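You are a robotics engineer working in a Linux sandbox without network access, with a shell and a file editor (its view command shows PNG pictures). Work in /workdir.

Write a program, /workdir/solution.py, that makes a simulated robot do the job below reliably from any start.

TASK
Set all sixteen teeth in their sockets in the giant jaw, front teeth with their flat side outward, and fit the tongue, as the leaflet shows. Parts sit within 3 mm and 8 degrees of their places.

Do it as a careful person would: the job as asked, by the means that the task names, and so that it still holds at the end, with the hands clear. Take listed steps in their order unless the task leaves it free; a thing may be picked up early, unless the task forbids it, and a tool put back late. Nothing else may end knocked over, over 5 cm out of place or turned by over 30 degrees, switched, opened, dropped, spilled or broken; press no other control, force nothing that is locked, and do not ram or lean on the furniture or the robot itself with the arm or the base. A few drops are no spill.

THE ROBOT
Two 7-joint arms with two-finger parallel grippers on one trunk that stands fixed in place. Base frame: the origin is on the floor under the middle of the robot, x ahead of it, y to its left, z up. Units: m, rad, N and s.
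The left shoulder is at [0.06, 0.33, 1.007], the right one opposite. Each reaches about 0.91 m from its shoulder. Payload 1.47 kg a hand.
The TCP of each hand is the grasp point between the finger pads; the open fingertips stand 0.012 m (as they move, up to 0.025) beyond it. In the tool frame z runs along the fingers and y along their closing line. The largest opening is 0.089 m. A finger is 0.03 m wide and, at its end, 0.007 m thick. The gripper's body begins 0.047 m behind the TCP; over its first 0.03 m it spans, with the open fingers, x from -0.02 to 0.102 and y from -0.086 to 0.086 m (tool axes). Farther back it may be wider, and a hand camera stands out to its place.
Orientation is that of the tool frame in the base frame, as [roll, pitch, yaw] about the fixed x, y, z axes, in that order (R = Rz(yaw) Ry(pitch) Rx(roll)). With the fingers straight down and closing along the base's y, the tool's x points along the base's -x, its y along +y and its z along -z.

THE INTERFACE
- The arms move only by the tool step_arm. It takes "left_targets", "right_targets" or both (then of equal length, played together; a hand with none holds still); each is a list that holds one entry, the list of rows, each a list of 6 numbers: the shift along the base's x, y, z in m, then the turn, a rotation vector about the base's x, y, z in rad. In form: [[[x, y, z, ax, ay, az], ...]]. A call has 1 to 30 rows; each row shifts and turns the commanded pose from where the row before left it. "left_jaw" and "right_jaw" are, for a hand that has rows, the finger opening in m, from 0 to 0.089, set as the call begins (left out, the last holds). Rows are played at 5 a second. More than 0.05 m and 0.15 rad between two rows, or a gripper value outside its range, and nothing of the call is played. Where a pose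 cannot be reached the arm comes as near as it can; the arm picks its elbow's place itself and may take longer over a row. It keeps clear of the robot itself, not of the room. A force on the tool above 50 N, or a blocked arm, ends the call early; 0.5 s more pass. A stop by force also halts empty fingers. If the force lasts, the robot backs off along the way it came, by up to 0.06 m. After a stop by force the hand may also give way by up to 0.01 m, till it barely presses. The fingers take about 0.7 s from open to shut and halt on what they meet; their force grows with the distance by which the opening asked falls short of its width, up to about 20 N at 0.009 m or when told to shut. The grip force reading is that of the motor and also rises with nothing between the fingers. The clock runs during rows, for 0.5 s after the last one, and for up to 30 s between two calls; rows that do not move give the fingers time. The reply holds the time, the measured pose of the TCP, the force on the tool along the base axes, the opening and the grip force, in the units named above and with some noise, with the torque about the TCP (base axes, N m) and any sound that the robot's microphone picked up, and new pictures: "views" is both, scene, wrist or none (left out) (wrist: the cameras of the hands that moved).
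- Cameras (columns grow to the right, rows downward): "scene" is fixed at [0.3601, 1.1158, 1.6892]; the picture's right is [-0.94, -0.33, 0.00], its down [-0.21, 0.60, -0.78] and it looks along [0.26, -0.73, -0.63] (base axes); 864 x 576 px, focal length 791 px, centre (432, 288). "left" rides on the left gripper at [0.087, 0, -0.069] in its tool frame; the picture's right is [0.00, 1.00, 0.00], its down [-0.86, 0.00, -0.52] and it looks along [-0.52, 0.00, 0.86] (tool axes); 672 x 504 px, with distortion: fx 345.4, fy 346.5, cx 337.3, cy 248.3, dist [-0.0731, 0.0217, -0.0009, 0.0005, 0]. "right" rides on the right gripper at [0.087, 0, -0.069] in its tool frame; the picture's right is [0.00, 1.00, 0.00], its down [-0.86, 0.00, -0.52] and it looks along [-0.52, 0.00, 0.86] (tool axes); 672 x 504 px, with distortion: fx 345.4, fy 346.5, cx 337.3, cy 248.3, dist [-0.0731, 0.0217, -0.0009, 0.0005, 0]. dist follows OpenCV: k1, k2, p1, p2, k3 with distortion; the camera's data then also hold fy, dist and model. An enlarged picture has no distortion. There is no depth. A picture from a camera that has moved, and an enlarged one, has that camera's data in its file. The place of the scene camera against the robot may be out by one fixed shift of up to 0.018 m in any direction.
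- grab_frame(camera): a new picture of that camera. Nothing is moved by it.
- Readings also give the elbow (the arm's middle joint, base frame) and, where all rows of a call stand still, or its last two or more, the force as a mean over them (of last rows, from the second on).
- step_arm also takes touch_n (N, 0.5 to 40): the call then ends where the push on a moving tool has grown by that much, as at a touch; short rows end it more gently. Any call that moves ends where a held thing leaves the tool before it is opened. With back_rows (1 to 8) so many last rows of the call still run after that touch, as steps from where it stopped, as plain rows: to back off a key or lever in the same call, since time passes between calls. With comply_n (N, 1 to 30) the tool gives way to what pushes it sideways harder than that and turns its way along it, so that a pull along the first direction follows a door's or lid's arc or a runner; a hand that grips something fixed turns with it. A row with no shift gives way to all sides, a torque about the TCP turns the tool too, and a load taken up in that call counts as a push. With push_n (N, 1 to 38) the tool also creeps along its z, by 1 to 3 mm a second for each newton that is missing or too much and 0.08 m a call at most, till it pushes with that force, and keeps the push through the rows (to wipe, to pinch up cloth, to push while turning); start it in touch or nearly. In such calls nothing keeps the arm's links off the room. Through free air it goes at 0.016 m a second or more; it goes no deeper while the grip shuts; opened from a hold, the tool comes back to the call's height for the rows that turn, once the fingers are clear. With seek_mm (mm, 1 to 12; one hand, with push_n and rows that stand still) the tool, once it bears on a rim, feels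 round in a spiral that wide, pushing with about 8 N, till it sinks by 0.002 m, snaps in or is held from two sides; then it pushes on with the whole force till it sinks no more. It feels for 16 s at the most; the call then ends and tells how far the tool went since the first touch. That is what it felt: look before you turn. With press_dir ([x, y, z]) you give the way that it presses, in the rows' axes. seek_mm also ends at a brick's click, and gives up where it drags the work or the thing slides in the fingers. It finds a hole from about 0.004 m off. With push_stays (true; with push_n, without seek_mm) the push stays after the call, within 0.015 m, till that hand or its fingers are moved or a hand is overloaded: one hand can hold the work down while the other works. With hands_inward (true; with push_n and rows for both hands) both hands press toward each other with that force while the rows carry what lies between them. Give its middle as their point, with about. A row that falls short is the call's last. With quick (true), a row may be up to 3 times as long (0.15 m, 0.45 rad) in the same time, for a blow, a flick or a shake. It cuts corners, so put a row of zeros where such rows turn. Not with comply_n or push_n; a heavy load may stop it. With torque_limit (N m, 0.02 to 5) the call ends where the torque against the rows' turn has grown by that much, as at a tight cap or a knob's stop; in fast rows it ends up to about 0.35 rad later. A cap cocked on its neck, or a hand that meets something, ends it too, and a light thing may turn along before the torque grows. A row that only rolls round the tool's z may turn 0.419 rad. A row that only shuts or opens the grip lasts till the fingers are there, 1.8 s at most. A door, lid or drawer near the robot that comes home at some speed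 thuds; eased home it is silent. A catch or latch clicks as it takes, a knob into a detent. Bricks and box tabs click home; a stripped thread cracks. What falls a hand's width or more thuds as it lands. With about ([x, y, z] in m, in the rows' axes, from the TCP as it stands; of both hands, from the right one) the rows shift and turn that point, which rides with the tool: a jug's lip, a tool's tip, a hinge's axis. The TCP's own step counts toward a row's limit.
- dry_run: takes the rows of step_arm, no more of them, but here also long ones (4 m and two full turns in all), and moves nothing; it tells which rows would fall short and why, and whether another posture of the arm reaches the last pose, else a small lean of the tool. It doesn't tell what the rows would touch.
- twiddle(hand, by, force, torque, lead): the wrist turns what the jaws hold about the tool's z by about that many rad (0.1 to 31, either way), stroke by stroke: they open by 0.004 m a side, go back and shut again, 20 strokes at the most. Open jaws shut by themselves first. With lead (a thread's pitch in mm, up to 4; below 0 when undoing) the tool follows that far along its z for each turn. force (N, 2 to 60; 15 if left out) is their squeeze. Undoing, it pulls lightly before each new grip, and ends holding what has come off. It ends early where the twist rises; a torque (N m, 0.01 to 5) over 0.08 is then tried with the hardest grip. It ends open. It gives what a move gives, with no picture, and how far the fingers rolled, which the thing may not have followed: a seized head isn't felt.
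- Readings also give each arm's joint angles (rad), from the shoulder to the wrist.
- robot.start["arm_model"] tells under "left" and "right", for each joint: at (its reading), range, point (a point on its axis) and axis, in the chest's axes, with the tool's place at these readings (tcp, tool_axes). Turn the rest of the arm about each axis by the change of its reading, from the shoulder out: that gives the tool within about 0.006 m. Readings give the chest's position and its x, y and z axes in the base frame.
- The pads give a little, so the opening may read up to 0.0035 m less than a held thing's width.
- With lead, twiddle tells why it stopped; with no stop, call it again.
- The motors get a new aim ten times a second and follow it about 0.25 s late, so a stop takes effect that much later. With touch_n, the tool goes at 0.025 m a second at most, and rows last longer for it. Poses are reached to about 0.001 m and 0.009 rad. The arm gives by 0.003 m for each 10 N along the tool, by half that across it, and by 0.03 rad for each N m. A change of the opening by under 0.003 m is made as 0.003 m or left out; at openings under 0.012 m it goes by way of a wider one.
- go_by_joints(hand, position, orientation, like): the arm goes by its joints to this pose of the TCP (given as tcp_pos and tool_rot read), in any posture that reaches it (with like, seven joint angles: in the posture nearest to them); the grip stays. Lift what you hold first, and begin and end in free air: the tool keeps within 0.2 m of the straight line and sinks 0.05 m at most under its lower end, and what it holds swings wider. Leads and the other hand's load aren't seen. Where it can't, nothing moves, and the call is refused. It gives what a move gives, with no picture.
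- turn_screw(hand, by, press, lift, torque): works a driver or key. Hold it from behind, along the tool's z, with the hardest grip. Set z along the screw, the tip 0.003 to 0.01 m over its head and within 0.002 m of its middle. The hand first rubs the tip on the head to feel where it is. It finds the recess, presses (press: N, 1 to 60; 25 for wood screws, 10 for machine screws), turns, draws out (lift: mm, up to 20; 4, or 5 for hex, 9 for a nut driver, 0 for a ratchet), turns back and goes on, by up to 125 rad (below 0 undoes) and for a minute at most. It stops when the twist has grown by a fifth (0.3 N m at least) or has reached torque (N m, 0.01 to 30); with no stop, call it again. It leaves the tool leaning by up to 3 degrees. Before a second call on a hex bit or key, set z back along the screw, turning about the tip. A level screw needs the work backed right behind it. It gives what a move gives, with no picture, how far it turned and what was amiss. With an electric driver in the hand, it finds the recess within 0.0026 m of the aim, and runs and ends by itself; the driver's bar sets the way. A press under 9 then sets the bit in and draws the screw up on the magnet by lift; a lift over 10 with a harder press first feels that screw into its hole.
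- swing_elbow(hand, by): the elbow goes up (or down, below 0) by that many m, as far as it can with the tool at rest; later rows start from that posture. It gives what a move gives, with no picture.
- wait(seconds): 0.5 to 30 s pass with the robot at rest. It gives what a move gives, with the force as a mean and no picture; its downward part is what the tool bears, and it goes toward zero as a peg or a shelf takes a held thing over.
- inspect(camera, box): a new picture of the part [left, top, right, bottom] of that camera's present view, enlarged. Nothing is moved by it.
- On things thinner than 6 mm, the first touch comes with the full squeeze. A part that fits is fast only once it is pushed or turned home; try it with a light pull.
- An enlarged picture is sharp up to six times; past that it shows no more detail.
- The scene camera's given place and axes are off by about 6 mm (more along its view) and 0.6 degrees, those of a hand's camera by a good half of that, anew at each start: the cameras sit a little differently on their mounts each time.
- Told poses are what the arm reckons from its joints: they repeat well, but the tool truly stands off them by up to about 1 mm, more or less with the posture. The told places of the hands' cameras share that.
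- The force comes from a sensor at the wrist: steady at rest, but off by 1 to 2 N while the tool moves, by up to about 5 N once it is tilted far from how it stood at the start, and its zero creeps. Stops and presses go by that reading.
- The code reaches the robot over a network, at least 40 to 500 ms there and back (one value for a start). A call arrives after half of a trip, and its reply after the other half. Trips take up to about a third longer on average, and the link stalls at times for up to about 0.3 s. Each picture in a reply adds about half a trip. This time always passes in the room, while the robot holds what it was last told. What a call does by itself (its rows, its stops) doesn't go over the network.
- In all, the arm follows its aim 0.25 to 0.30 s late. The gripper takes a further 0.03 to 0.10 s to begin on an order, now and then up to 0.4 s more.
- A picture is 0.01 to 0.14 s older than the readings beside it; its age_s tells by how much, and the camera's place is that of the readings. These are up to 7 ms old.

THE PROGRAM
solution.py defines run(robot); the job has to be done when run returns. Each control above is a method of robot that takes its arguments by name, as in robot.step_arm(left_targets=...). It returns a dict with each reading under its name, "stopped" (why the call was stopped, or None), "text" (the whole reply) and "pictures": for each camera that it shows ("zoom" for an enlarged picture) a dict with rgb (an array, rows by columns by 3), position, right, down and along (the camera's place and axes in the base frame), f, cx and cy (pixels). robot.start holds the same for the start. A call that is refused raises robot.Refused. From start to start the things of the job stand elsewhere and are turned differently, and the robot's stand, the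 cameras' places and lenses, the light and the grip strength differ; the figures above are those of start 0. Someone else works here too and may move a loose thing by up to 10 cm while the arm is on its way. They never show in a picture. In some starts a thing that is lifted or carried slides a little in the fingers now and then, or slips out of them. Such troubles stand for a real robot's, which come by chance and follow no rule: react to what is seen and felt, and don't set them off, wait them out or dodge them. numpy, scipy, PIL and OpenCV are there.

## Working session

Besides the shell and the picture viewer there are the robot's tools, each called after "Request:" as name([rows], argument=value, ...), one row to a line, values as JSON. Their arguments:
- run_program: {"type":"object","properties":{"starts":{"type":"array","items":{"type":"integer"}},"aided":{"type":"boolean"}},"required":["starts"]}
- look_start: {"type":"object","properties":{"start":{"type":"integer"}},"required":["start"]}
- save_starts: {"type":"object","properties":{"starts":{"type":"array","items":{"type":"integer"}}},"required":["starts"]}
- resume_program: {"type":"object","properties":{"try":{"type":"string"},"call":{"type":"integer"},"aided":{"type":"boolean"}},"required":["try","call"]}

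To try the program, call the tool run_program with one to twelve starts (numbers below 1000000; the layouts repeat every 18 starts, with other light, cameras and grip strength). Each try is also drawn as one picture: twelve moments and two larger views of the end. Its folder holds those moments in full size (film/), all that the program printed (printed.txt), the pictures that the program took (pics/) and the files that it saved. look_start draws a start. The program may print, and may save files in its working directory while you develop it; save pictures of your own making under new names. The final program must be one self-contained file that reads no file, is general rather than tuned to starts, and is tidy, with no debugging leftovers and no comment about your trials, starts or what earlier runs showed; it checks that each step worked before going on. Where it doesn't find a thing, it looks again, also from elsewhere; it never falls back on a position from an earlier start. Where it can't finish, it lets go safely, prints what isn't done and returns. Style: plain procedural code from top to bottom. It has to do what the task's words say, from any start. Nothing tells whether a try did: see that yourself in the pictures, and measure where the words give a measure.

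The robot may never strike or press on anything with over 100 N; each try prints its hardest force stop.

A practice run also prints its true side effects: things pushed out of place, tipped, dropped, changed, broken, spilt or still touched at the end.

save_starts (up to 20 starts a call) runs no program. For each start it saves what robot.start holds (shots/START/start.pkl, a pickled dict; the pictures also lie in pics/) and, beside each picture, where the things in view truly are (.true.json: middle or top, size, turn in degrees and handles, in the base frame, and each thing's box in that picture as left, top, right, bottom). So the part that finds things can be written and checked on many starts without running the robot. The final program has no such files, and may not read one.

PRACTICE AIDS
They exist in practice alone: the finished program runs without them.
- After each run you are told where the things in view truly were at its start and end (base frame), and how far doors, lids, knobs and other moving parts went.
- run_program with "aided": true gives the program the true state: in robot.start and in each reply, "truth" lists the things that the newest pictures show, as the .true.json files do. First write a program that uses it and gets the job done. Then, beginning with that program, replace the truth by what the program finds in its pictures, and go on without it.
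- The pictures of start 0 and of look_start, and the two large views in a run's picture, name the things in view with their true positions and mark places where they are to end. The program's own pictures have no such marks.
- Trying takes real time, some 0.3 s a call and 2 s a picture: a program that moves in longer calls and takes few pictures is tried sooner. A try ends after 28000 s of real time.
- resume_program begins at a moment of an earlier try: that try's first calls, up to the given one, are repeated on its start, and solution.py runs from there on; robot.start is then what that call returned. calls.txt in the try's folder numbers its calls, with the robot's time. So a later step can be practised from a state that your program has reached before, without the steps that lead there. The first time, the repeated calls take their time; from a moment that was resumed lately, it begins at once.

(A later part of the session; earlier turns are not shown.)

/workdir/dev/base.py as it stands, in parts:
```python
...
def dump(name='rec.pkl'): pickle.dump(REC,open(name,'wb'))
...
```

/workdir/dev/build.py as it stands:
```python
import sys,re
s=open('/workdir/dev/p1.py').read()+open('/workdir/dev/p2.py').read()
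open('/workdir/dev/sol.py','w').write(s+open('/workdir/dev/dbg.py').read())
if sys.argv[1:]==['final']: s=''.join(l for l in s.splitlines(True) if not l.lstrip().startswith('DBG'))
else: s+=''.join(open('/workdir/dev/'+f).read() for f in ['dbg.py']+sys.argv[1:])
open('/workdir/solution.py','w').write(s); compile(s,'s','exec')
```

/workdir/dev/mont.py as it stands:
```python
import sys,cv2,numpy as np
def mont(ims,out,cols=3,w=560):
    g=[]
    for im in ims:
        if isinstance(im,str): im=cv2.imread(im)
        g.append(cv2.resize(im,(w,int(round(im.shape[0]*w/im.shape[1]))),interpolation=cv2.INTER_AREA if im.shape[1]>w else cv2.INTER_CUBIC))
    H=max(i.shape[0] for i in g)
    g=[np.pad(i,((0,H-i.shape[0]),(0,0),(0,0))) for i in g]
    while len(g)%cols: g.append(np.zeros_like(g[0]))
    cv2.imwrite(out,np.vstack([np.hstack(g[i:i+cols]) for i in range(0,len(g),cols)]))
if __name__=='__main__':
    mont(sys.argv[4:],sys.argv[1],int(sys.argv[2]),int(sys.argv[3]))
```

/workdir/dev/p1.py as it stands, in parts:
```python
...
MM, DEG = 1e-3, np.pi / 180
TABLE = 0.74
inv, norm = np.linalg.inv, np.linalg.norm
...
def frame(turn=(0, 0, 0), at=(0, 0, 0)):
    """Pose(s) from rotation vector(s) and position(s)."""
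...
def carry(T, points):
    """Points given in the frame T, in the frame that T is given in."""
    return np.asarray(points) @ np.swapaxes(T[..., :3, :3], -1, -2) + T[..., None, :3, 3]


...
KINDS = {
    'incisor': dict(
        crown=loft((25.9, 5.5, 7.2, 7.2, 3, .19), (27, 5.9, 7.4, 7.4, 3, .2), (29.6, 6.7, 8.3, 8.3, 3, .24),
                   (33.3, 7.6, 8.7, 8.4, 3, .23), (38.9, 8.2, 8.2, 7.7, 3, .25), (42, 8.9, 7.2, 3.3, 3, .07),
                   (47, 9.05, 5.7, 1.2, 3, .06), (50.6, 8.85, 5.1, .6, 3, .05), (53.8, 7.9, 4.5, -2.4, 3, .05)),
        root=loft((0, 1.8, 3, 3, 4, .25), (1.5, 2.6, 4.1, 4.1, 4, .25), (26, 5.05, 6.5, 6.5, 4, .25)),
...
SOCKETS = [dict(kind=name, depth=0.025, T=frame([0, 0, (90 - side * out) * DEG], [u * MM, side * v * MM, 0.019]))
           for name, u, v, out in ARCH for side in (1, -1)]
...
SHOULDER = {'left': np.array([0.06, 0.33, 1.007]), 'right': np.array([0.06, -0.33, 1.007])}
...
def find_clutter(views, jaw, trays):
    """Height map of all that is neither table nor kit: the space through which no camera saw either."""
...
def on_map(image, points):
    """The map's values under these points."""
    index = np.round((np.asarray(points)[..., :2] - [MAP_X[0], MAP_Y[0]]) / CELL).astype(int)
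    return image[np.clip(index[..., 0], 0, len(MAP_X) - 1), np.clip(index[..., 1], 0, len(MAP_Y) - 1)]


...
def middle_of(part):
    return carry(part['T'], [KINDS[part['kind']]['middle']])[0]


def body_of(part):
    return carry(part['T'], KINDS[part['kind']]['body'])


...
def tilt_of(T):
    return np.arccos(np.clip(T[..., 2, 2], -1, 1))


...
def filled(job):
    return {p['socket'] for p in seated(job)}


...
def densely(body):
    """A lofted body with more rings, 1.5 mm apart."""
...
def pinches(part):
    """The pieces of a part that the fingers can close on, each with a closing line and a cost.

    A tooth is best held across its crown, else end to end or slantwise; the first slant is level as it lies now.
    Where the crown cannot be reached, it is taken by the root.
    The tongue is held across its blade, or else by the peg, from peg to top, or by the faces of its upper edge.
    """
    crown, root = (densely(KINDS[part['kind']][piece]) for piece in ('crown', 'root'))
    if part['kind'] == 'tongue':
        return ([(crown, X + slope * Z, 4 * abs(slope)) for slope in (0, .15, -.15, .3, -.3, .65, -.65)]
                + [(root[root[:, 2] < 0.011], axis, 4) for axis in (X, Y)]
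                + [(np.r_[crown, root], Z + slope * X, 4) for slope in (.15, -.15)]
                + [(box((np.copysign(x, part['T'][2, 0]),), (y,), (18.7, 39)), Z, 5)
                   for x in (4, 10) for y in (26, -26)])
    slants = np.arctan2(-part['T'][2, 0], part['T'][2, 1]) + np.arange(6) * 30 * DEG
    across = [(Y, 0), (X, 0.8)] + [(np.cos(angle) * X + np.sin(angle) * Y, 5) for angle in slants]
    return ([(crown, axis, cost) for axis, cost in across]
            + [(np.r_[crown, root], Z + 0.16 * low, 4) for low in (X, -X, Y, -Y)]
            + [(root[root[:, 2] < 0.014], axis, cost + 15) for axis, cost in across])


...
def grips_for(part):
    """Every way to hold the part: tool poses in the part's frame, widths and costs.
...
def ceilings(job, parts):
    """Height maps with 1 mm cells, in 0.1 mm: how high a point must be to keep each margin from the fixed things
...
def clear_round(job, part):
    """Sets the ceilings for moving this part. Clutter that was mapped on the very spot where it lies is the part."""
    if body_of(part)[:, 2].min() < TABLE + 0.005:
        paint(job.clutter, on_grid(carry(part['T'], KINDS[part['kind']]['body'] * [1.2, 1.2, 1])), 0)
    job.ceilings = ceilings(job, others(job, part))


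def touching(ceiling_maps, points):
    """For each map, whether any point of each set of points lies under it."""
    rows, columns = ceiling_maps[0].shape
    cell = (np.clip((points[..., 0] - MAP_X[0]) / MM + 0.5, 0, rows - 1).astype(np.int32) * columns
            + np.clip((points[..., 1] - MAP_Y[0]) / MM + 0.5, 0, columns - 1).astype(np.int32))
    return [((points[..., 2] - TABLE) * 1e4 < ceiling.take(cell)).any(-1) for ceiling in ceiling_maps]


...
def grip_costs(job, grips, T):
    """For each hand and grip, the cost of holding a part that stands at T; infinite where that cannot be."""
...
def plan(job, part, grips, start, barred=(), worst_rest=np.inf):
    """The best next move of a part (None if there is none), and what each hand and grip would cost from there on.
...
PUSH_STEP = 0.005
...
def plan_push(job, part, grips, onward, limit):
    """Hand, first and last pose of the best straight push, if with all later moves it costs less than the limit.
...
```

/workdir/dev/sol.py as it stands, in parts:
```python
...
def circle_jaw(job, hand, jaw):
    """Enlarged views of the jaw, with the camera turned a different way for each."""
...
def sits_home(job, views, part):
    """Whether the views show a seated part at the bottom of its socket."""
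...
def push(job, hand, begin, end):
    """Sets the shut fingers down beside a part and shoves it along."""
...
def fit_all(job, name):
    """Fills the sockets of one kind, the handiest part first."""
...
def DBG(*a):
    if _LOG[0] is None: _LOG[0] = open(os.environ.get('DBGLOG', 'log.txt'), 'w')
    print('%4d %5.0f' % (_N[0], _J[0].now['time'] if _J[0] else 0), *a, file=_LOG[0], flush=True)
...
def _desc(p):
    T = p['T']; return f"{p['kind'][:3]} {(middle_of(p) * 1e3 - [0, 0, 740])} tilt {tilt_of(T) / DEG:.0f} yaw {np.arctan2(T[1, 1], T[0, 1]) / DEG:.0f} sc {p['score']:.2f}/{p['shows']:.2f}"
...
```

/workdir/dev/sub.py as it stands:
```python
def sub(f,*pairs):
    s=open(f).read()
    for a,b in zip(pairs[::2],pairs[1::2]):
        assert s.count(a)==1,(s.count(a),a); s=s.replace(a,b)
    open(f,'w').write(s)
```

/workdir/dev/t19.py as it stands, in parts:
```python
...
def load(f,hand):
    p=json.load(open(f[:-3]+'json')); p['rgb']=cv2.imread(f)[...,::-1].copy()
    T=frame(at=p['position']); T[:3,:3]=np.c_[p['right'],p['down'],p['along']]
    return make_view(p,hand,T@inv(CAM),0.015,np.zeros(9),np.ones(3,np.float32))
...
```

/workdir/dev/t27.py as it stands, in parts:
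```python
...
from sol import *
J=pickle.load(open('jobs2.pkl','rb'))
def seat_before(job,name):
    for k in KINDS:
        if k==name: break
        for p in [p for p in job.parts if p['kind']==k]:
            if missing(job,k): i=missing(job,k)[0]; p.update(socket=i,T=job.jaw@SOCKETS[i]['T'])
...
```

```bash
cd /workdir/dev && python - <<'E'
import pickle
J={**pickle.load(open('jobs3_0.pkl','rb')),**pickle.load(open('jobs3_1.pkl','rb'))}
pickle.dump(dict(sorted(J.items())),open('jobs3.pkl','wb'))
E
cat > t43.py <<'E'
# Monte Carlo: a loose part is moved by up to 10 cm.
from t27 import *
J=pickle.load(open('jobs3.pkl','rb'))
loose=[(run,i) for run,job in list(J.items())[:18] for i,p in enumerate(job.parts) if body_of(p)[:,2].min()<TABLE+0.003]
far=lambda m: min(norm((m-s)[:2]) for s in SHOULDER.values())
def case(seed):
    r=np.random.default_rng(seed); run,i=loose[seed%len(loose)]; job=copy.deepcopy(J[run]); p=job.parts[i]
    seat_before(job,p['kind']); clear_round(job,p); m=middle_of(p); body=np.vstack([densely(KINDS[p['kind']][k]) for k in ('crown','root')])
    while 1:
        a=r.uniform(0,7); d=r.uniform(0.05,0.1)*np.array([np.cos(a),np.sin(a),0])
        T=frame(r.normal(0,15)*DEG*Z,m+d)@frame(at=-m)@p['T']; b=carry(T,body)
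        if far(m+d)<max(far(m)+0.02,0.8) and on_map(job.table,m+d-[0.02,0,0]) and not touching(job.ceilings[-1:],b*[1,1,0]+[0,0,TABLE+0.004])[0]:
            p['T']=T; return run,job,p
def chain2(job,p,log):
    for k in range(7):
        clear_round(job,p); grips=grips_for(p); best,onward=plan(job,p,grips,grip_costs(job,grips,p['T'])+grips['cost'])
        sh=best['cost']>40 and plan_push(job,p,grips,onward,best['cost'])
        if sh:
            d=(sh[2]-sh[1])[:3,3]; d=d*(1-PUSH_STEP/norm(d)); log.append('push(%d,%d)'%tuple(d[:2]*1e3)); p['T']=frame(at=d)@p['T']; continue
        log.append('%.0f'%best['cost'])
        if 'stop' in best: log.append('pinch %d %s'%(abs(grips['T']-best['grip']).sum((1,2)).argmin()//2400,best['stop']['on']))
        return 'stop' in best
    return False
if __name__=='__main__':
    print(len(loose))
    for seed in range(*map(int,sys.argv[1:4])):
        run,job,p=case(seed); m=middle_of(p); s='%d %s %s %s tilt %.0f far %.0f'%(seed,run[9:],p['kind'][:3],(m*1e3).round(),tilt_of(p['T'])/DEG,far(m)*1e3)
        log=[]; t=time.time(); ok=chain2(job,p,log); print('OK  ' if ok else 'FAIL',s,*log,'%.0fs'%(time.time()-t),flush=True)
E
sed -i "s/jobs2.pkl/jobs3.pkl/" t27.py
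python - <<'E'
from t43 import *
for run,i in loose: p=J[run].parts[i]; print(run[9:],sol._desc(p),'far %.0f'%(far(middle_of(p))*1e3))
job,S=pickle.load(open('job126.pkl','rb')); job.clutter,job.table=find_clutter(S,job.jaw,job.trays); p=job.parts[15]; log=[]; print(chain2(job,p,log),log)
G=grips_for(p); c=grip_costs(job,G,p['T'])+G['cost']; ok=np.isfinite(c[0]); print(np.bincount(np.flatnonzero(ok)//2400))
E
```

```text
105 pre [ 760.9 -200.4   37.6] tilt 0 yaw 178 sc 1.03/0.90 far 713
105 inc [ 623.6 -109.4   40.1] tilt 0 yaw 122 sc 1.02/0.89 far 605
105 pre [ 668.7 -106.3   37.5] tilt 0 yaw 172 sc 1.02/0.89 far 649
107 inc [ 760.1 -209.3   40.3] tilt 0 yaw 110 sc 1.01/0.88 far 710
107 mol [836.  409.3  16.6] tilt 77 yaw 99 sc 0.91/0.78 far 780
108 inc [ 654.1 -186.    40.4] tilt 0 yaw 13 sc 1.04/0.91 far 611
108 mol [885.4 499.6  11.6] tilt 178 yaw -110 sc 0.78/0.72 far 843
109 inc [618.8  92.6  40.1] tilt 0 yaw 13 sc 1.05/0.90 far 607
109 inc [618.5 -57.9  40. ] tilt 0 yaw 49 sc 1.02/0.91 far 621
109 pre [712.2  95.6  12.9] tilt 80 yaw 158 sc 0.94/0.80 far 693
110 inc [605.  440.3  40.2] tilt 0 yaw 59 sc 1.03/0.90 far 556
110 inc [760.6 -53.1  40.3] tilt 0 yaw -165 sc 1.03/0.89 far 753
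111 inc [ 758.2 -189.4   40.5] tilt 0 yaw -74 sc 0.96/0.83 far 712
111 inc [ 667.4 -195.    40.1] tilt 0 yaw 63 sc 0.86/0.78 far 622
112 inc [ 621.8 -189.5   40.3] tilt 0 yaw 140 sc 1.01/0.89 far 579
112 pre [621.  -11.6  37.8] tilt 0 yaw 89 sc 0.97/0.87 far 645
112 inc [759.6 -64.6  40.4] tilt 0 yaw -164 sc 0.97/0.85 far 748
112 inc [591.7 536.1   6.6] tilt 117 yaw 34 sc 0.77/0.80 far 570
113 inc [ 622.1 -211.7   39.9] tilt 0 yaw 12 sc 1.05/0.92 far 574
113 inc [ 640.7 -184.5   39.8] tilt 0 yaw 121 sc 1.05/0.91 far 599
114 inc [ 620.6 -292.3   40. ] tilt 0 yaw -109 sc 0.92/0.80 far 562
115 mol [814.3 423.4  36.7] tilt 0 yaw -176 sc 1.00/0.87 far 760
115 inc [574.3 391.1   8.6] tilt 83 yaw 140 sc 0.82/0.68 far 518
116 pre [619.4 -12.4  37.6] tilt 0 yaw 149 sc 1.02/0.90 far 643
118 inc [ 577.4 -153.5    9.6] tilt 84 yaw 170 sc 0.99/0.87 far 547
118 pre [602.7 403.6  37.5] tilt 0 yaw -97 sc 0.99/0.86 far 548
118 mol [867.8 455.9  14.6] tilt 77 yaw -165 sc 0.84/0.74 far 818
119 inc [759.2 -90.1  40.2] tilt 0 yaw -118 sc 1.02/0.89 far 739
120 pre [685.1  -9.8  37.6] tilt 0 yaw -177 sc 1.05/0.92 far 702
120 inc [622.5 -44.   40. ] tilt 0 yaw -95 sc 1.01/0.89 far 631
120 inc [815.2 484.5  40.3] tilt 0 yaw 94 sc 0.98/0.89 far 771
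120 pre [776.1 -80.9  10.6] tilt 81 yaw -146 sc 0.85/0.74 far 758
121 inc [622.6 -14.6  40.2] tilt 0 yaw 81 sc 1.01/0.88 far 645
121 inc [757.4 -44.4  40.3] tilt 0 yaw 87 sc 1.00/0.88 far 754
121 pre [584.  -75.2  10.7] tilt 79 yaw -85 sc 0.88/0.74 far 583
122 can [815.8 359.7  42.4] tilt 0 yaw 95 sc 1.00/0.90 far 756
122 inc [ 757.6 -203.2   40.9] tilt 0 yaw 3 sc 0.92/0.80 far 709
True ['48', 'pinch 18 table']
[ 0  0  0  0  0  0  0  0  0  0  0  0  0  0  0  0  0  2 12  5]
```

```bash
cd /workdir/dev && cat > inj_res2.py <<'E'


# ---- test: go on from a saved state with fifteen teeth seated
def assemble(job):
    old = pickle.load(open('/workdir/dev/jobs3.pkl', 'rb'))['032_start126']
    for k in ('jaw', 'errors', 'gains'): setattr(job, k, getattr(old, k))
    job.parts = [dict(kind=s['kind'], T=job.jaw @ s['T'], socket=i, score=1, shows=1) for i, s in enumerate(SOCKETS[:15])]
    job.sweeps = 1
    fit_all(job, 'molar'); fit_all(job, 'tongue')
    return True
_run2 = run
class Fresh:
    def __init__(self, r):
        self.r = r; self.Refused = r.Refused
        a, b = r.grab_frame(camera='left'), r.grab_frame(camera='right')
        self.start = {**r.start, **a, **b, 'pictures': {**a['pictures'], **b['pictures']}}
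    def __getattr__(self, n): return getattr(self.r, n)
def run(robot): _run2(Fresh(robot))
E
python build.py inj_res2.py; (nohup python t43.py 0 148 1 > mc_move1.txt 2>&1 &)
```

```text
(no output)
```

Request:
resume_program(try="032_start126", call=456)

```text
start 126: the program ran to its end; ended at 992 s after 144 calls; force stops 0; side effects: none; picture: runs/033_start126/film.png
truly, at the start (base frame, m): giant jaw middle [0.725, 0.124, 0.762], turned -93.0 degrees; incisor tooth middle [0.644, 0.413, 0.772], turned -90.0 degrees; incisor tooth middle [0.704, 0.358, 0.772], turned -90.0 degrees; incisor tooth middle [0.691, -0.164, 0.772], turned -85.0 degrees; incisor tooth middle [0.654, -0.187, 0.767], turned 103.0 degrees; canine tooth middle [0.704, 0.468, 0.774], turned -90.0 degrees; canine tooth middle [0.697, -0.219, 0.774], turned -85.0 degrees; premolar tooth middle [0.644, 0.357, 0.77], turned -90.0 degrees; premolar tooth middle [0.704, 0.303, 0.77], turned -90.0 degrees; premolar tooth middle [0.681, -0.055, 0.77], turned -85.0 degrees; premolar tooth middle [0.746, -0.104, 0.77], turned -85.0 degrees; molar tooth middle [0.644, 0.467, 0.769], turned -90.0 degrees; molar tooth middle [0.885, 0.499, 0.764], turned -21.0 degrees; molar tooth middle [0.704, 0.413, 0.769], turned -90.0 degrees; molar tooth middle [0.686, -0.11, 0.769], turned -85.0 degrees; molar tooth middle [0.751, -0.159, 0.769], turned -85.0 degrees
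truly, at the end (base frame, m): giant jaw middle [0.725, 0.124, 0.762], turned -93.0 degrees; incisor tooth middle [0.644, 0.119, 0.786], turned -78.0 degrees; incisor tooth middle [0.651, 0.102, 0.786], turned -56.0 degrees; incisor tooth middle [0.653, 0.153, 0.786], turned -128.0 degrees; incisor tooth middle [0.645, 0.137, 0.786], turned -108.0 degrees; canine tooth middle [0.665, 0.087, 0.789], turned -40.0 degrees; canine tooth middle [0.669, 0.167, 0.789], turned -145.0 degrees; premolar tooth middle [0.688, 0.178, 0.784], turned -156.0 degrees; premolar tooth middle [0.711, 0.187, 0.784], turned 17.0 degrees; premolar tooth middle [0.684, 0.073, 0.784], turned -30.0 degrees; premolar tooth middle [0.705, 0.063, 0.784], turned 158.0 degrees; molar tooth middle [0.738, 0.194, 0.783], turned -169.0 degrees; molar tooth middle [0.802, 0.04, 0.783], turned -5.0 degrees; molar tooth middle [0.774, 0.199, 0.783], turned -175.0 degrees; molar tooth middle [0.732, 0.053, 0.783], turned -17.0 degrees; molar tooth middle [0.767, 0.044, 0.783], turned 170.0 degrees
All sixteen teeth and the tongue are in place.
```

```bash
cd /workdir; cat runs/033_start126/log.txt; cat dev/mc_move1.txt | awk '{print}' | tail -80; P=runs/033_start126/pics; ls $P | grep zoom.png | tr '\n' ' '; python dev/mont.py v/a.png 6 300 $(ls $P/*zoom.png | sort -V | head -36)
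```

```text
  32   760 SURVEY jaw [724.2 123.6 740. ] -2.7 trays [(array([ 718. , -135.1]), 5), (array([674.2, 384.6]), 0)] t79 m76
  40   774 look mol [865.1 578.3  10.9] tilt 177 yaw -115 sc 0.78/0.72 moved 0.3 5 
  47   781 look mol [864.9 578.2  11.2] tilt 178 yaw -115 sc 0.76/0.70 moved 0.4 2 
  47   781 PLAN molar left pinch 18 across 1 inset 6 lean 38>38 cost 47.9 table None lift 1.0
  50   800 pre mol [865.3 578.   11.6] tilt 178 yaw -115 sc 1.06/0.99 moved 0.6 0 
  52   805 gripped 30.1 of 24.3 [0.8, -0.3, 1.1]
  53   807 FAIL at [0.9 0.6 0.8]
  62   816 look mol [864.8 578.7  10.8] tilt 177 yaw -115 sc 0.78/0.72 moved 0.8 1 
  62   816 PLAN molar left pinch 17 across 1 inset 6 lean 45>45 cost 49.3 table None lift 1.0
  65   838 pre mol [865.4 578.8  11.9] tilt 177 yaw -115 sc 0.99/0.99 moved 1.2 0 
  67   843 gripped 25.9 of 24.1 [1.0, -0.2, 1.2]
  70   851 grip [ 0.2 -0.1 -0.1] [-0.1 -0.   0.2] 0.58 
  72   855 lowered, short 0.2 [0.4, -0.4, 0.9]
  83   871 look mol [ 578.9 -163.5   11.6] tilt 178 yaw 178 sc 0.86/0.79 moved 1.5 2 
  83   871 PLAN molar left pinch 0 across 1 inset 6 lean 66>31 cost 18.0 table None lift 1.0
  85   893 FLY left 0.5 mm 0.2 deg [-0.2  1.   1.1  1.7  0.7  0.4 -1.9] [ 0.5  0.7  0.   1.7  0.  -0.1 -1.1] None
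  87   895 pre mol [ 578.5 -163.2   11.9] tilt 178 yaw 178 sc 0.97/0.94 moved 0.6 0 
  89   901 gripped 29.2 of 29.6 [0.1, -0.6, 0.6]
  92   908 grip [0.3 0.3 0.7] [-0.  -0.  -0.4] 0.65 
  94   912 lowered, short 0.2 [0.7, -0.3, 0.4]
 104   925 look mol [580.6 234.8  16.6] tilt 75 yaw -178 sc 0.94/0.82 moved 1.0 6 
 104   925 PLAN molar left pinch 0 across -0.5 inset 8 lean 45>30 cost 4.2 jaw 15 lift 8.0
 107   930 pre mol [581.2 235.7  16.3] tilt 75 yaw -178 sc 0.99/0.99 moved 1.1 0 
 109   936 gripped 28.8 of 29.6 [0.1, -0.5, 0.4]
 112   943 seat jaw [ 0.2 -0.2  0. ] 0.74 53
 113   943 grip [-0.7 -0.4 -0.6] [-0.  -0.   0.1] 0.54 
 115   949 stopped stopped in row 9 (left hand): the force on the tool changed by as much as was asked; the commanded pose now lies on the row's line, as far along as the tool got
 115   949 lowered, short 4.1 [0.4, -0.2, 0.4]
 118   953 sits 15 [0.2 0.2 0.8] [-0.2  0.3 -0.3] 0.99 27
 126   962 look ton [779.5 384.7  34.7] tilt 0 yaw -90 sc 0.90/0.86 moved 0.7 0 
 126   962 PLAN tongue left pinch 2 across 0 inset 8 lean 18>18 cost 1.9 jaw 16 lift 1.0
 129   967 pre ton [780.2 384.8  35. ] tilt 0 yaw -90 sc 0.95/0.95 moved 0.8 0 
 131   972 gripped 46.8 of 47.7 [0.3, -0.6, 0.7]
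 134   979 seat jaw [ 0.3 -0.1 -0. ] 0.66 56
 135   979 grip [-0.7  0.4 -0.3] [0.  0.2 0.4] 0.47 
 137   984 lowered, short 0.1 [-0.7, -1.0, 0.0]
 140   987 sits 16 [-0.2  0.6 -1.1] [-0.5 -0.5  0.1] 0.87 32
 142   992 END cpu 55
OK   68 120 pre [795. -26. 751.] tilt 81 far 795 push(7,-12) 24 pinch 9 table 26s
OK   69 121 inc [712.   4. 780.] tilt 0 far 729 2 pinch 1 jaw 1s
OK   70 121 inc [763.   5. 780.] tilt 0 far 775 3 pinch 0 jaw 1s
OK   71 121 pre [569.  -0. 751.] tilt 79 far 606 7 pinch 0 jaw 1s
OK   72 122 can [821. 287. 782.] tilt 0 far 762 2 pinch 0 jaw 1s
OK   73 122 inc [ 808. -168.  781.] tilt 0 far 765 8 pinch 7 jaw 1s
OK   74 105 pre [ 837. -202.  778.] tilt 0 far 787 7 pinch 1 5 1s
OK   75 105 inc [628. -52. 780.] tilt 0 far 633 1 pinch 1 jaw 1s
OK   76 105 pre [ 600. -176.  778.] tilt 0 far 561 1 pinch 0 jaw 1s
OK   77 107 inc [ 815. -264.  780.] tilt 0 far 758 2 pinch 1 jaw 1s
OK   78 107 mol [849. 460. 757.] tilt 77 far 800 19 pinch 0 table 15s
OK   79 108 inc [ 587. -200.  780.] tilt 0 far 543 2 pinch 0 jaw 1s
OK   80 108 mol [907. 454. 752.] tilt 178 far 856 35 pinch 2 table 16s
OK   81 109 inc [559.  99. 780.] tilt 0 far 550 1 pinch 0 jaw 1s
OK   82 109 inc [619.   7. 780.] tilt 0 far 645 1 pinch 1 jaw 1s
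OK   83 109 pre [782.  91. 753.] tilt 80 far 761 12 pinch 1 5 1s
OK   84 110 inc [603. 527. 780.] tilt 0 far 578 2 pinch 1 jaw 1s
OK   85 110 inc [811. -69. 780.] tilt 0 far 795 2 pinch 1 jaw 1s
OK   86 111 inc [ 810. -166.  780.] tilt 0 far 767 7 pinch 0 5 1s
OK   87 111 inc [ 609. -262.  780.] tilt 0 far 553 3 pinch 0 jaw 1s
OK   88 112 inc [ 596. -244.  780.] tilt 0 far 543 2 pinch 1 jaw 1s
OK   89 112 pre [565. -80. 778.] tilt 0 far 564 0 pinch 0 jaw 1s
OK   90 112 inc [ 777. -156.  780.] tilt 0 far 738 2 pinch 1 jaw 1s
OK   91 112 inc [554. 624. 747.] tilt 117 far 574 38 pinch 12 table 12s
OK   92 113 inc [ 596. -259.  780.] tilt 0 far 541 2 pinch 1 jaw 1s
OK   93 113 inc [ 558. -176.  780.] tilt 0 far 521 1 pinch 1 jaw 1s
OK   94 114 inc [ 611. -203.  780.] tilt 0 far 565 1 pinch 1 jaw 1s
OK   95 115 mol [842. 335. 777.] tilt 0 far 782 7 pinch 1 4 1s
OK   96 115 inc [569. 482. 749.] tilt 83 far 531 11 pinch 1 jaw 1s
OK   97 116 pre [669.  19. 778.] tilt 0 far 684 1 pinch 0 jaw 1s
OK   98 118 inc [ 553. -105.  750.] tilt 84 far 542 9 pinch 1 jaw 1s
OK   99 118 pre [570. 474. 778.] tilt 0 far 530 0 pinch 0 jaw 1s
OK   100 118 mol [850. 405. 755.] tilt 77 far 794 18 pinch 1 table 15s
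OK   101 119 inc [ 826. -104.  780.] tilt 0 far 799 6 pinch 1 jaw 1s
OK   102 120 pre [763. -13. 778.] tilt 0 far 771 3 pinch 0 jaw 1s
OK   103 120 inc [587.   6. 780.] tilt 0 far 619 1 pinch 0 jaw 1s
OK   104 120 inc [845. 420. 780.] tilt 0 far 790 3 pinch 0 jaw 1s
OK   105 120 pre [ 781. -159.  751.] tilt 81 far 741 22 pinch 9 table 12s
OK   106 121 inc [666.  15. 780.] tilt 0 far 683 1 pinch 1 jaw 1s
OK   107 121 inc [ 789. -112.  780.] tilt 0 far 760 3 pinch 0 jaw 1s
OK   108 121 pre [ 555. -146.  751.] tilt 79 far 528 7 pinch 0 jaw 1s
OK   109 122 can [761. 418. 782.] tilt 0 far 707 11 pinch 4 4 1s
OK   110 122 inc [ 831. -186.  781.] tilt 0 far 785 8 pinch 7 jaw 1s
OK   111 105 pre [ 789. -149.  778.] tilt 0 far 751 7 pinch 1 5 2s
OK   112 105 inc [ 569. -134.  780.] tilt 0 far 546 1 pinch 1 jaw 1s
OK   113 105 pre [ 613. -126.  778.] tilt 0 far 590 2 pinch 0 jaw 1s
OK   114 107 inc [ 781. -262.  780.] tilt 0 far 725 2 pinch 0 jaw 1s
OK   115 107 mol [852. 331. 757.] tilt 77 far 792 12 pinch 0 table 15s
OK   116 108 inc [ 615. -119.  780.] tilt 0 far 594 2 pinch 0 jaw 1s
OK   117 108 mol [824. 543. 752.] tilt 178 far 793 push(-14,5) 27 pinch 0 table 32s
OK   118 109 inc [618.  -4. 780.] tilt 0 far 647 1 pinch 1 jaw 1s
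OK   119 109 inc [583. -94. 780.] tilt 0 far 574 1 pinch 0 jaw 1s
OK   120 109 pre [653. 111. 753.] tilt 80 far 632 13 pinch 1 5 1s
OK   121 110 inc [587. 378. 780.] tilt 0 far 529 1 pinch 0 jaw 1s
OK   122 110 inc [812. -82. 780.] tilt 0 far 792 2 pinch 1 jaw 1s
OK   123 111 inc [ 774. -133.  780.] tilt 0 far 741 7 pinch 0 5 1s
OK   124 111 inc [ 616. -152.  780.] tilt 0 far 584 2 pinch 0 jaw 1s
OK   125 112 inc [ 614. -277.  780.] tilt 0 far 557 2 pinch 1 jaw 1s
OK   126 112 pre [678.  57. 778.] tilt 0 far 676 1 pinch 0 jaw 1s
OK   127 112 inc [ 820. -133.  780.] tilt 0 far 785 2 pinch 1 jaw 1s
OK   128 112 inc [584. 463. 747.] tilt 117 far 541 37 pinch 12 table 11s
OK   129 113 inc [ 567. -185.  780.] tilt 0 far 527 2 pinch 1 jaw 1s
OK   130 113 inc [ 587. -186.  780.] tilt 0 far 546 1 pinch 1 jaw 1s
OK   131 114 inc [ 606. -371.  780.] tilt 0 far 547 1 pinch 1 jaw 1s
OK   132 115 mol [827. 522. 777.] tilt 0 far 790 8 pinch 1 4 1s
OK   133 115 inc [582. 472. 749.] tilt 83 far 540 11 pinch 1 jaw 1s
OK   134 116 pre [560.  41. 778.] tilt 0 far 577 0 pinch 0 jaw 1s
OK   135 118 inc [557. -70. 750.] tilt 84 far 561 9 pinch 1 jaw 1s
OK   136 118 pre [575. 322. 778.] tilt 0 far 515 0 pinch 0 jaw 1s
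OK   137 118 mol [866. 545. 755.] tilt 77 far 834 push(14,25) 21 pinch 1 table 30s
OK   138 119 inc [771. -24. 780.] tilt 0 far 774 2 pinch 1 jaw 1s
OK   139 120 pre [608.   8. 778.] tilt 0 far 636 0 pinch 0 jaw 1s
OK   140 120 inc [623.  36. 780.] tilt 0 far 635 1 pinch 0 jaw 1s
OK   141 120 inc [757. 513. 780.] tilt 0 far 721 3 pinch 0 jaw 1s
OK   142 120 pre [775. -18. 751.] tilt 81 far 780 16 pinch 0 table 10s
OK   143 121 inc [611. -99. 780.] tilt 0 far 598 1 pinch 1 jaw 1s
OK   144 121 inc [797. -80. 780.] tilt 0 far 778 3 pinch 0 jaw 1s
OK   145 121 pre [ 553. -131.  751.] tilt 79 far 532 7 pinch 0 jaw 1s
OK   146 122 can [752. 410. 782.] tilt 0 far 697 1 pinch 0 jaw 1s
OK   147 122 inc [ 829. -150.  781.] tilt 0 far 790 10 pinch 7 jaw 1s
505_zoom.png 544_zoom.png 546_zoom.png 548_zoom.png 551_zoom.png 553_zoom.png 555_zoom.png 559_zoom.png 567_zoom.png 569_zoom.png 571_zoom.png 574_zoom.png 580_zoom.png 589_zoom.png 591_zoom.png 593_zoom.png 598_zoom.png 603_zoom.png 611_zoom.png 613_zoom.png 615_zoom.png 618_zoom.png 625_zoom.png 630_zoom.png 634_zoom.png 636_zoom.png 638_zoom.png 641_zoom.png 647_zoom.png 653_zoom.png 
```

View /workdir/v/a.png

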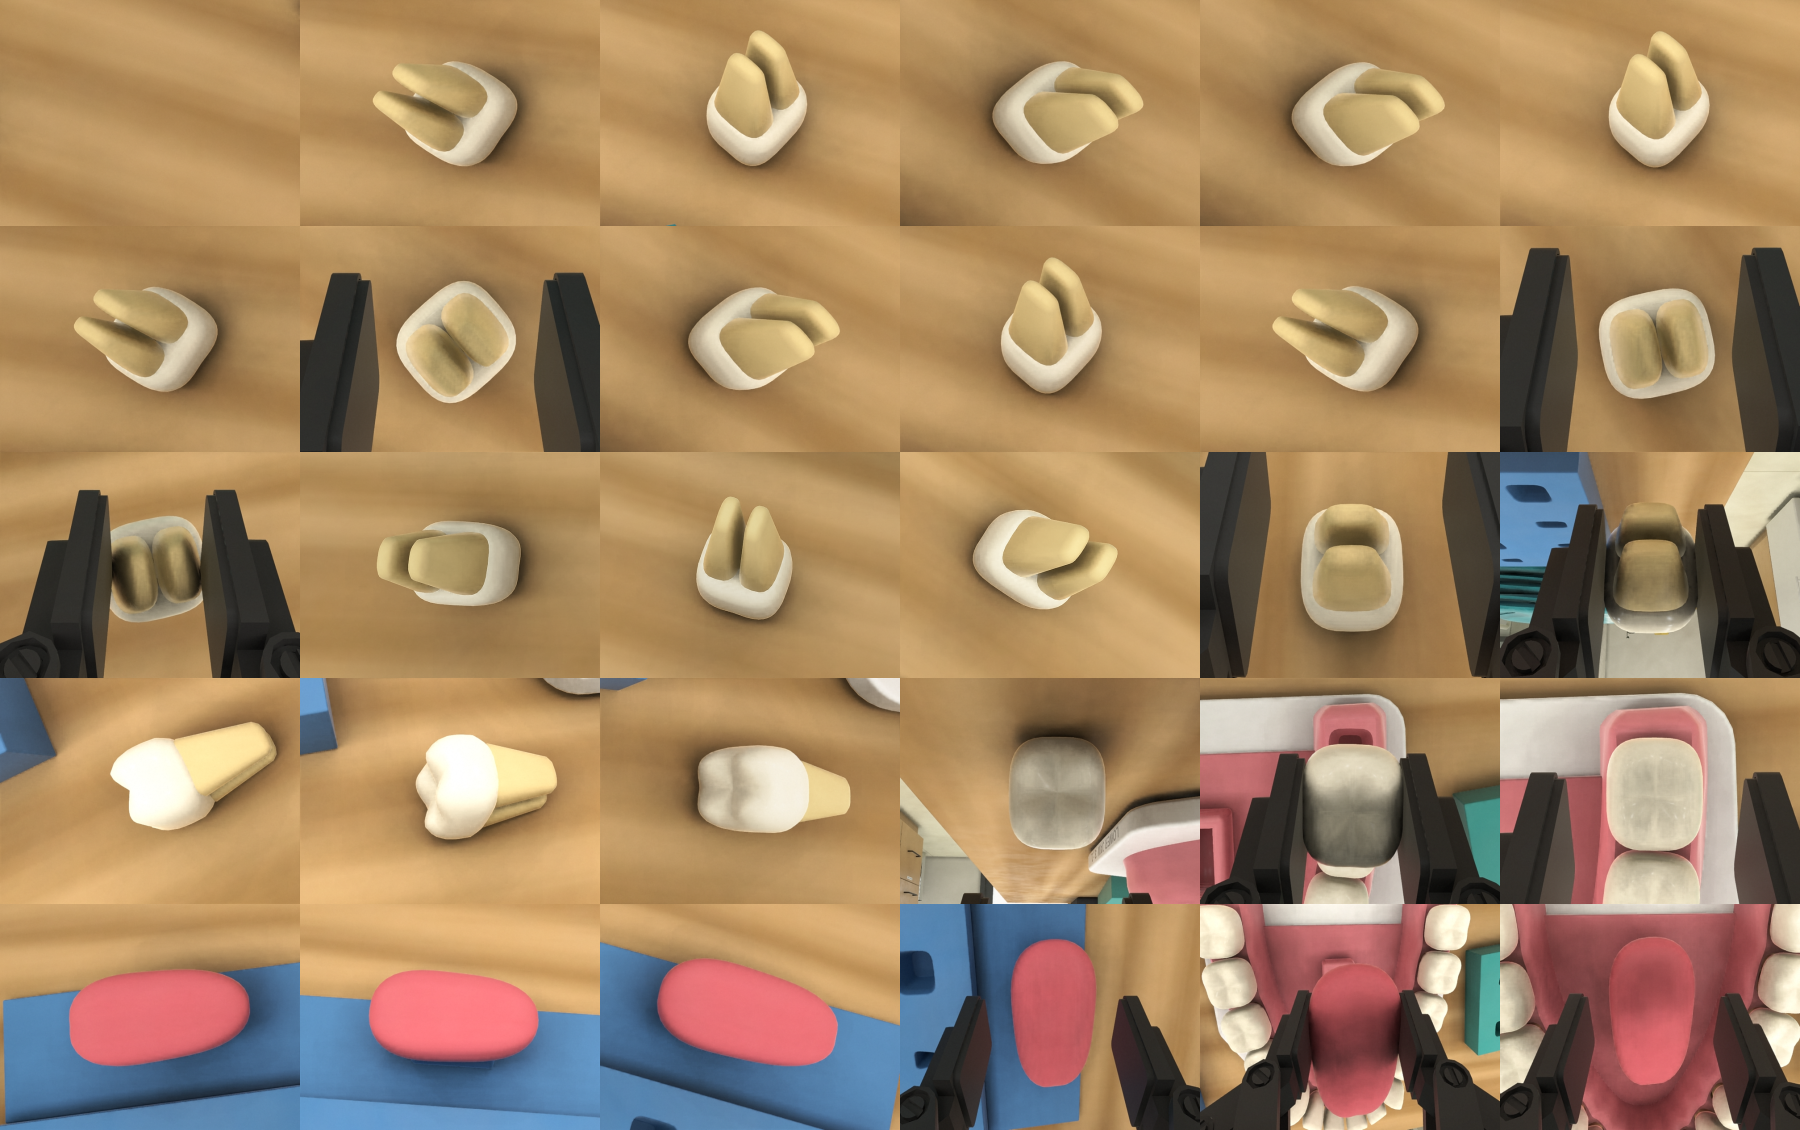

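```bash
cd /workdir/dev && python - <<'E'
from sub import sub
sub('p1.py',
'''    Where the crown cannot be reached, it is taken by the root.
''',
'''    Where the crown cannot be reached, it is taken by the root, whose taper meets the pads' edges a little wider.
''',
'''[(root[root[:, 2] < 0.014], axis, cost + 15) for axis, cost in across])''',
'''[(root[root[:, 2] < 0.014] * [1.15, 1.15, 1], axis, cost + 15) for axis, cost in across])''')
E
python build.py final; grep -c OK mc_move1.txt; grep FAIL mc_move1.txt; grep "push\|pinch 1[2-9]" mc_move1.txt; grep FAIL mc_tooth0.txt mc_tongue0.txt
(nohup python t27.py tooth 0 150 > mc_tooth1.txt 2>&1 &); (nohup python t27.py tongue 0 60 > mc_tongue1.txt 2>&1 &)
```

```text
148
OK   17 112 inc [555. 457. 747.] tilt 117 far 511 37 pinch 12 table 11s
OK   26 118 mol [852. 400. 755.] tilt 77 far 795 push(-10,28) 19 pinch 1 table 31s
OK   31 120 pre [735. -13. 751.] tilt 81 far 746 push(-25,15) 25 pinch 9 table 23s
OK   46 109 pre [766.  99. 753.] tilt 80 far 743 37 pinch 13 table 11s
OK   54 112 inc [558. 494. 747.] tilt 117 far 524 37 pinch 12 table 11s
OK   68 120 pre [795. -26. 751.] tilt 81 far 795 push(7,-12) 24 pinch 9 table 26s
OK   91 112 inc [554. 624. 747.] tilt 117 far 574 38 pinch 12 table 12s
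OK   117 108 mol [824. 543. 752.] tilt 178 far 793 push(-14,5) 27 pinch 0 table 32s
OK   128 112 inc [584. 463. 747.] tilt 117 far 541 37 pinch 12 table 11s
OK   137 118 mol [866. 545. 755.] tilt 77 far 834 push(14,25) 21 pinch 1 table 30s
mc_tooth0.txt:FAIL tooth 35 101 pre [770. -24. 753.] tilt 81 far 773 inf 7s
mc_tooth0.txt:FAIL tooth 49 100 inc [863. 429. 749.] tilt 81 far 809 push(-2,14) inf 16s
mc_tooth0.txt:FAIL tooth 60 102 inc [885. 559. 749.] tilt 81 far 857 push(-5,14) inf 14s
mc_tooth0.txt:FAIL tooth 108 100 inc [ 792. -167.  749.] tilt 81 far 750 push(12,-7) push(0,-14) push(0,-14) push(0,-14) push(-2,-14) push(2,-14) push(-2,-14) 62s
mc_tooth0.txt:FAIL tooth 119 107 mol [952. 355. 755.] tilt 81 far 893 inf 9s
mc_tongue0.txt:FAIL tongue 4 112 ton [861. 525. 762.] tilt 57 far 824 push(0,-15) push(0,-15) push(0,-15) push(0,-15) push(0,-15) push(0,-15) push(0,-15) 63s
mc_tongue0.txt:FAIL tongue 11 104 ton [895. 113. 762.] tilt 57 far 863 push(0,-14) push(-5,-29) inf 20s
mc_tongue0.txt:FAIL tongue 30 106 ton [931. 386. 762.] tilt 57 far 873 push(0,-15) inf 21s
mc_tongue0.txt:FAIL tongue 46 100 ton [839. 393. 762.] tilt 57 far 781 push(0,-15) push(0,-15) push(0,-15) push(0,-15) push(5,14) push(0,-15) inf 63s
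```

```bash
cd /workdir && P=runs/032_start125/pics; ls $P | grep png | sort -V | tail -n +135 | tr '\n' ' '; echo; P=runs/032_start127/pics; ls $P | grep png | sort -V | sed -n '95,200p' | tr '\n' ' '
```

```text
438_zoom.png 441_zoom.png 446_right.png 447_zoom.png 453_zoom.png 458_zoom.png 460_zoom.png 462_zoom.png 465_zoom.png 471_zoom.png 479_zoom.png 481_zoom.png 483_zoom.png 486_zoom.png 492_left.png 494_left.png 495_zoom.png 504_left.png 505_right.png 508_left.png 509_right.png 511_left.png 512_right.png 514_left.png 515_right.png 517_left.png 518_right.png 520_left.png 521_right.png 523_left.png 524_right.png 526_left.png 527_right.png 529_left.png 530_right.png 532_left.png 533_right.png 537_zoom.png 539_zoom.png 541_zoom.png 545_zoom.png 550_left.png 551_zoom.png 556_zoom.png 560_zoom.png 562_zoom.png 564_zoom.png 567_zoom.png 573_left.png 574_zoom.png 579_zoom.png 583_zoom.png 586_zoom.png 590_zoom.png 593_zoom.png 597_zoom.png 601_zoom.png 605_zoom.png 608_zoom.png 
302_left.png 303_zoom.png 308_zoom.png 312_zoom.png 314_zoom.png 316_zoom.png 326_left.png 327_right.png 329_left.png 330_right.png 332_left.png 333_right.png 335_left.png 336_right.png 339_left.png 340_right.png 342_left.png 343_right.png 345_left.png 346_right.png 348_left.png 349_right.png 351_left.png 352_right.png 354_left.png 355_right.png 360_zoom.png 362_zoom.png 364_zoom.png 367_zoom.png 369_zoom.png 371_zoom.png 381_left.png 382_right.png 384_left.png 385_right.png 387_left.png 388_right.png 390_left.png 391_right.png 393_left.png 394_right.png 396_left.png 398_right.png 400_left.png 401_right.png 403_left.png 404_right.png 406_left.png 407_right.png 409_left.png 410_right.png 414_zoom.png 416_zoom.png 418_zoom.png 421_zoom.png 424_zoom.png 426_zoom.png 438_left.png 439_right.png 441_left.png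 442_right.png 444_left.png 445_right.png 447_left.png 448_right.png 450_left.png 451_right.png 453_left.png 454_right.png 456_left.png 457_right.png 459_left.png 460_right.png 462_left.png 463_right.png 465_left.png 466_right.png 471_zoom.png 473_zoom.png 475_zoom.png 478_zoom.png 480_zoom.png 482_zoom.png 486_zoom.png 492_zoom.png 500_zoom.png 502_zoom.png 504_zoom.png 507_zoom.png 513_right.png 514_zoom.png 523_zoom.png 525_zoom.png 527_zoom.png 530_zoom.png 536_left.png 537_zoom.png 542_zoom.png 546_zoom.png 548_zoom.png 550_zoom.png 553_zoom.png 559_left.png 560_zoom.png 565_zoom.png 
```

```bash
cd /workdir && P=runs/032_start125/pics; Q=runs/032_start127/pics; python dev/mont.py v/a.png 4 450 $P/486_zoom.png $P/492_left.png $P/494_left.png $P/495_zoom.png $P/537_zoom.png $P/550_left.png $Q/312_zoom.png $Q/314_zoom.png $Q/316_zoom.png $Q/369_zoom.png $Q/424_zoom.png $Q/480_zoom.png; grep -n "" runs/032_start127/calls.txt | sed -n '283,302p;338,352p;385,400p' | cut -d: -f2 | tr '\n' ';'
```

```text
283 440.7 s step_arm;284 442.6 s go_by_joints;285 443.7 s step_arm;286 444.0 s grab_frame;287 444.3 s grab_frame;288 446.4 s step_arm;289 446.6 s grab_frame;290 446.9 s grab_frame;291 448.9 s step_arm;292 449.2 s grab_frame;293 449.5 s grab_frame;294 452.3 s step_arm;295 452.5 s grab_frame;296 452.8 s grab_frame;297 455.4 s step_arm;298 455.6 s grab_frame;299 456.0 s grab_frame;300 458.2 s step_arm;301 458.4 s grab_frame;302 458.7 s grab_frame;338 520.7 s grab_frame;339 521.0 s grab_frame;340 522.9 s step_arm;341 523.1 s grab_frame;342 523.5 s grab_frame;343 525.5 s step_arm;344 525.7 s grab_frame;345 526.0 s grab_frame;346 528.0 s step_arm;347 528.3 s grab_frame;348 528.6 s grab_frame;349 530.7 s step_arm;350 530.9 s grab_frame;351 531.2 s grab_frame;352 533.4 s step_arm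;385 586.5 s step_arm;386 589.2 s step_arm;387 591.4 s step_arm;388 592.8 s step_arm;389 596.1 s go_by_joints;390 598.0 s go_by_joints;391 600.0 s step_arm;392 600.2 s grab_frame;393 600.5 s grab_frame;394 602.4 s step_arm;395 602.6 s grab_frame;396 603.0 s grab_frame;397 605.6 s step_arm;398 605.8 s grab_frame;399 606.2 s grab_frame;400 608.2 s step_arm;
```

View /workdir/v/a.png

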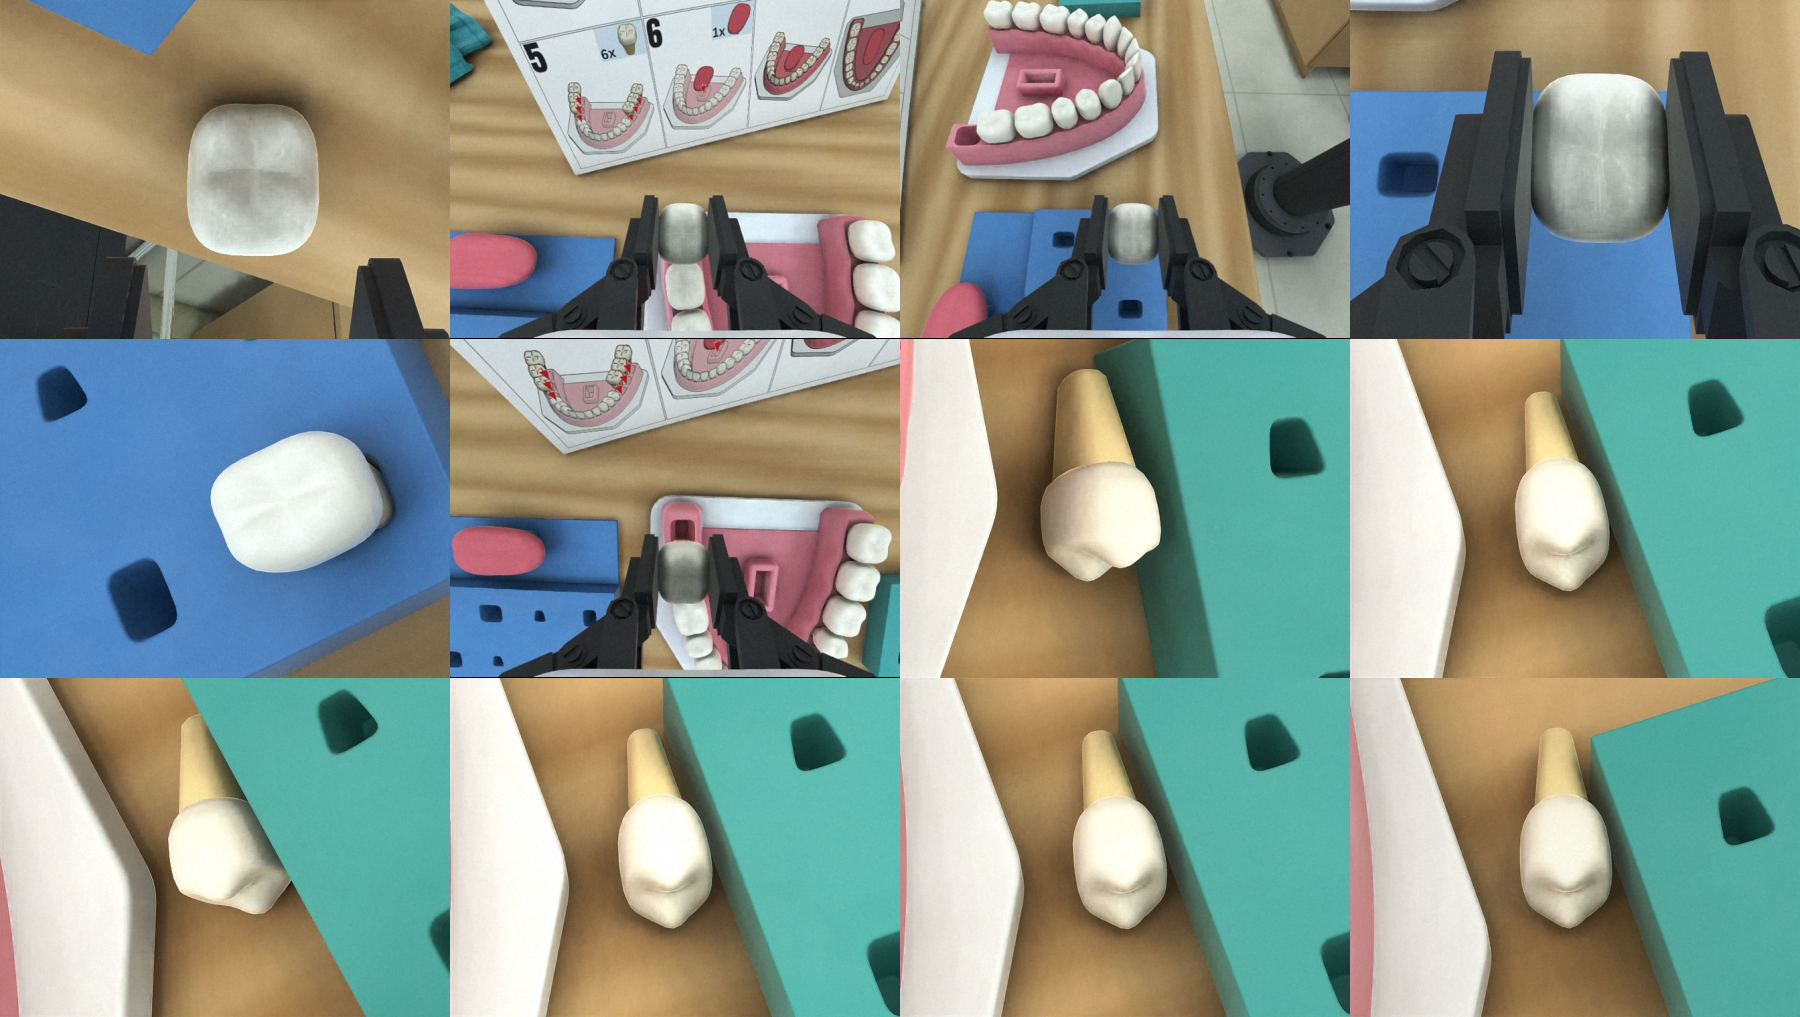

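```bash
cd /workdir/dev && cat > inj_res3.py <<'E'


# ---- test: go on from a moment of a saved run
RUN, WHAT = '032_start127', ['premolar']
def assemble(job):
    old = pickle.load(open('/workdir/dev/jobs3.pkl', 'rb'))[RUN]
    for k in ('jaw', 'errors', 'gains'): setattr(job, k, getattr(old, k))
    job.parts = [dict(kind=s['kind'], T=job.jaw @ s['T'], socket=i, score=1, shows=1) for i, s in enumerate(SOCKETS[:16])]
    views = circle_jaw(job, 'left', job.jaw)
    job.parts = [p for p in job.parts if sits_home(job, views, p)]
    DBG('seated', filled(job))
    for name in WHAT: fit_all(job, name)
    return True
_run2 = run
class Fresh:
    def __init__(self, r):
        self.r = r; self.Refused = r.Refused
        a, b = r.grab_frame(camera='left'), r.grab_frame(camera='right')
        self.start = {**r.start, **a, **b, 'pictures': {**a['pictures'], **b['pictures']}}
    def __getattr__(self, n): return getattr(self.r, n)
def run(robot): _run2(Fresh(robot))
E
python build.py inj_res3.py; sed -n 268,284p ../runs/032_start127/calls.txt | tr '\n' ';'
```

```text
268 410.3 s step_arm;269 410.5 s inspect;270 411.8 s step_arm;271 414.1 s go_by_joints;272 415.2 s step_arm;273 415.4 s inspect;274 417.8 s step_arm;275 418.1 s inspect;276 420.3 s step_arm;277 420.5 s inspect;278 430.3 s go_by_joints;279 431.7 s step_arm;280 435.5 s step_arm;281 437.6 s step_arm;282 439.3 s go_by_joints;283 440.7 s step_arm;284 442.6 s go_by_joints;
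```

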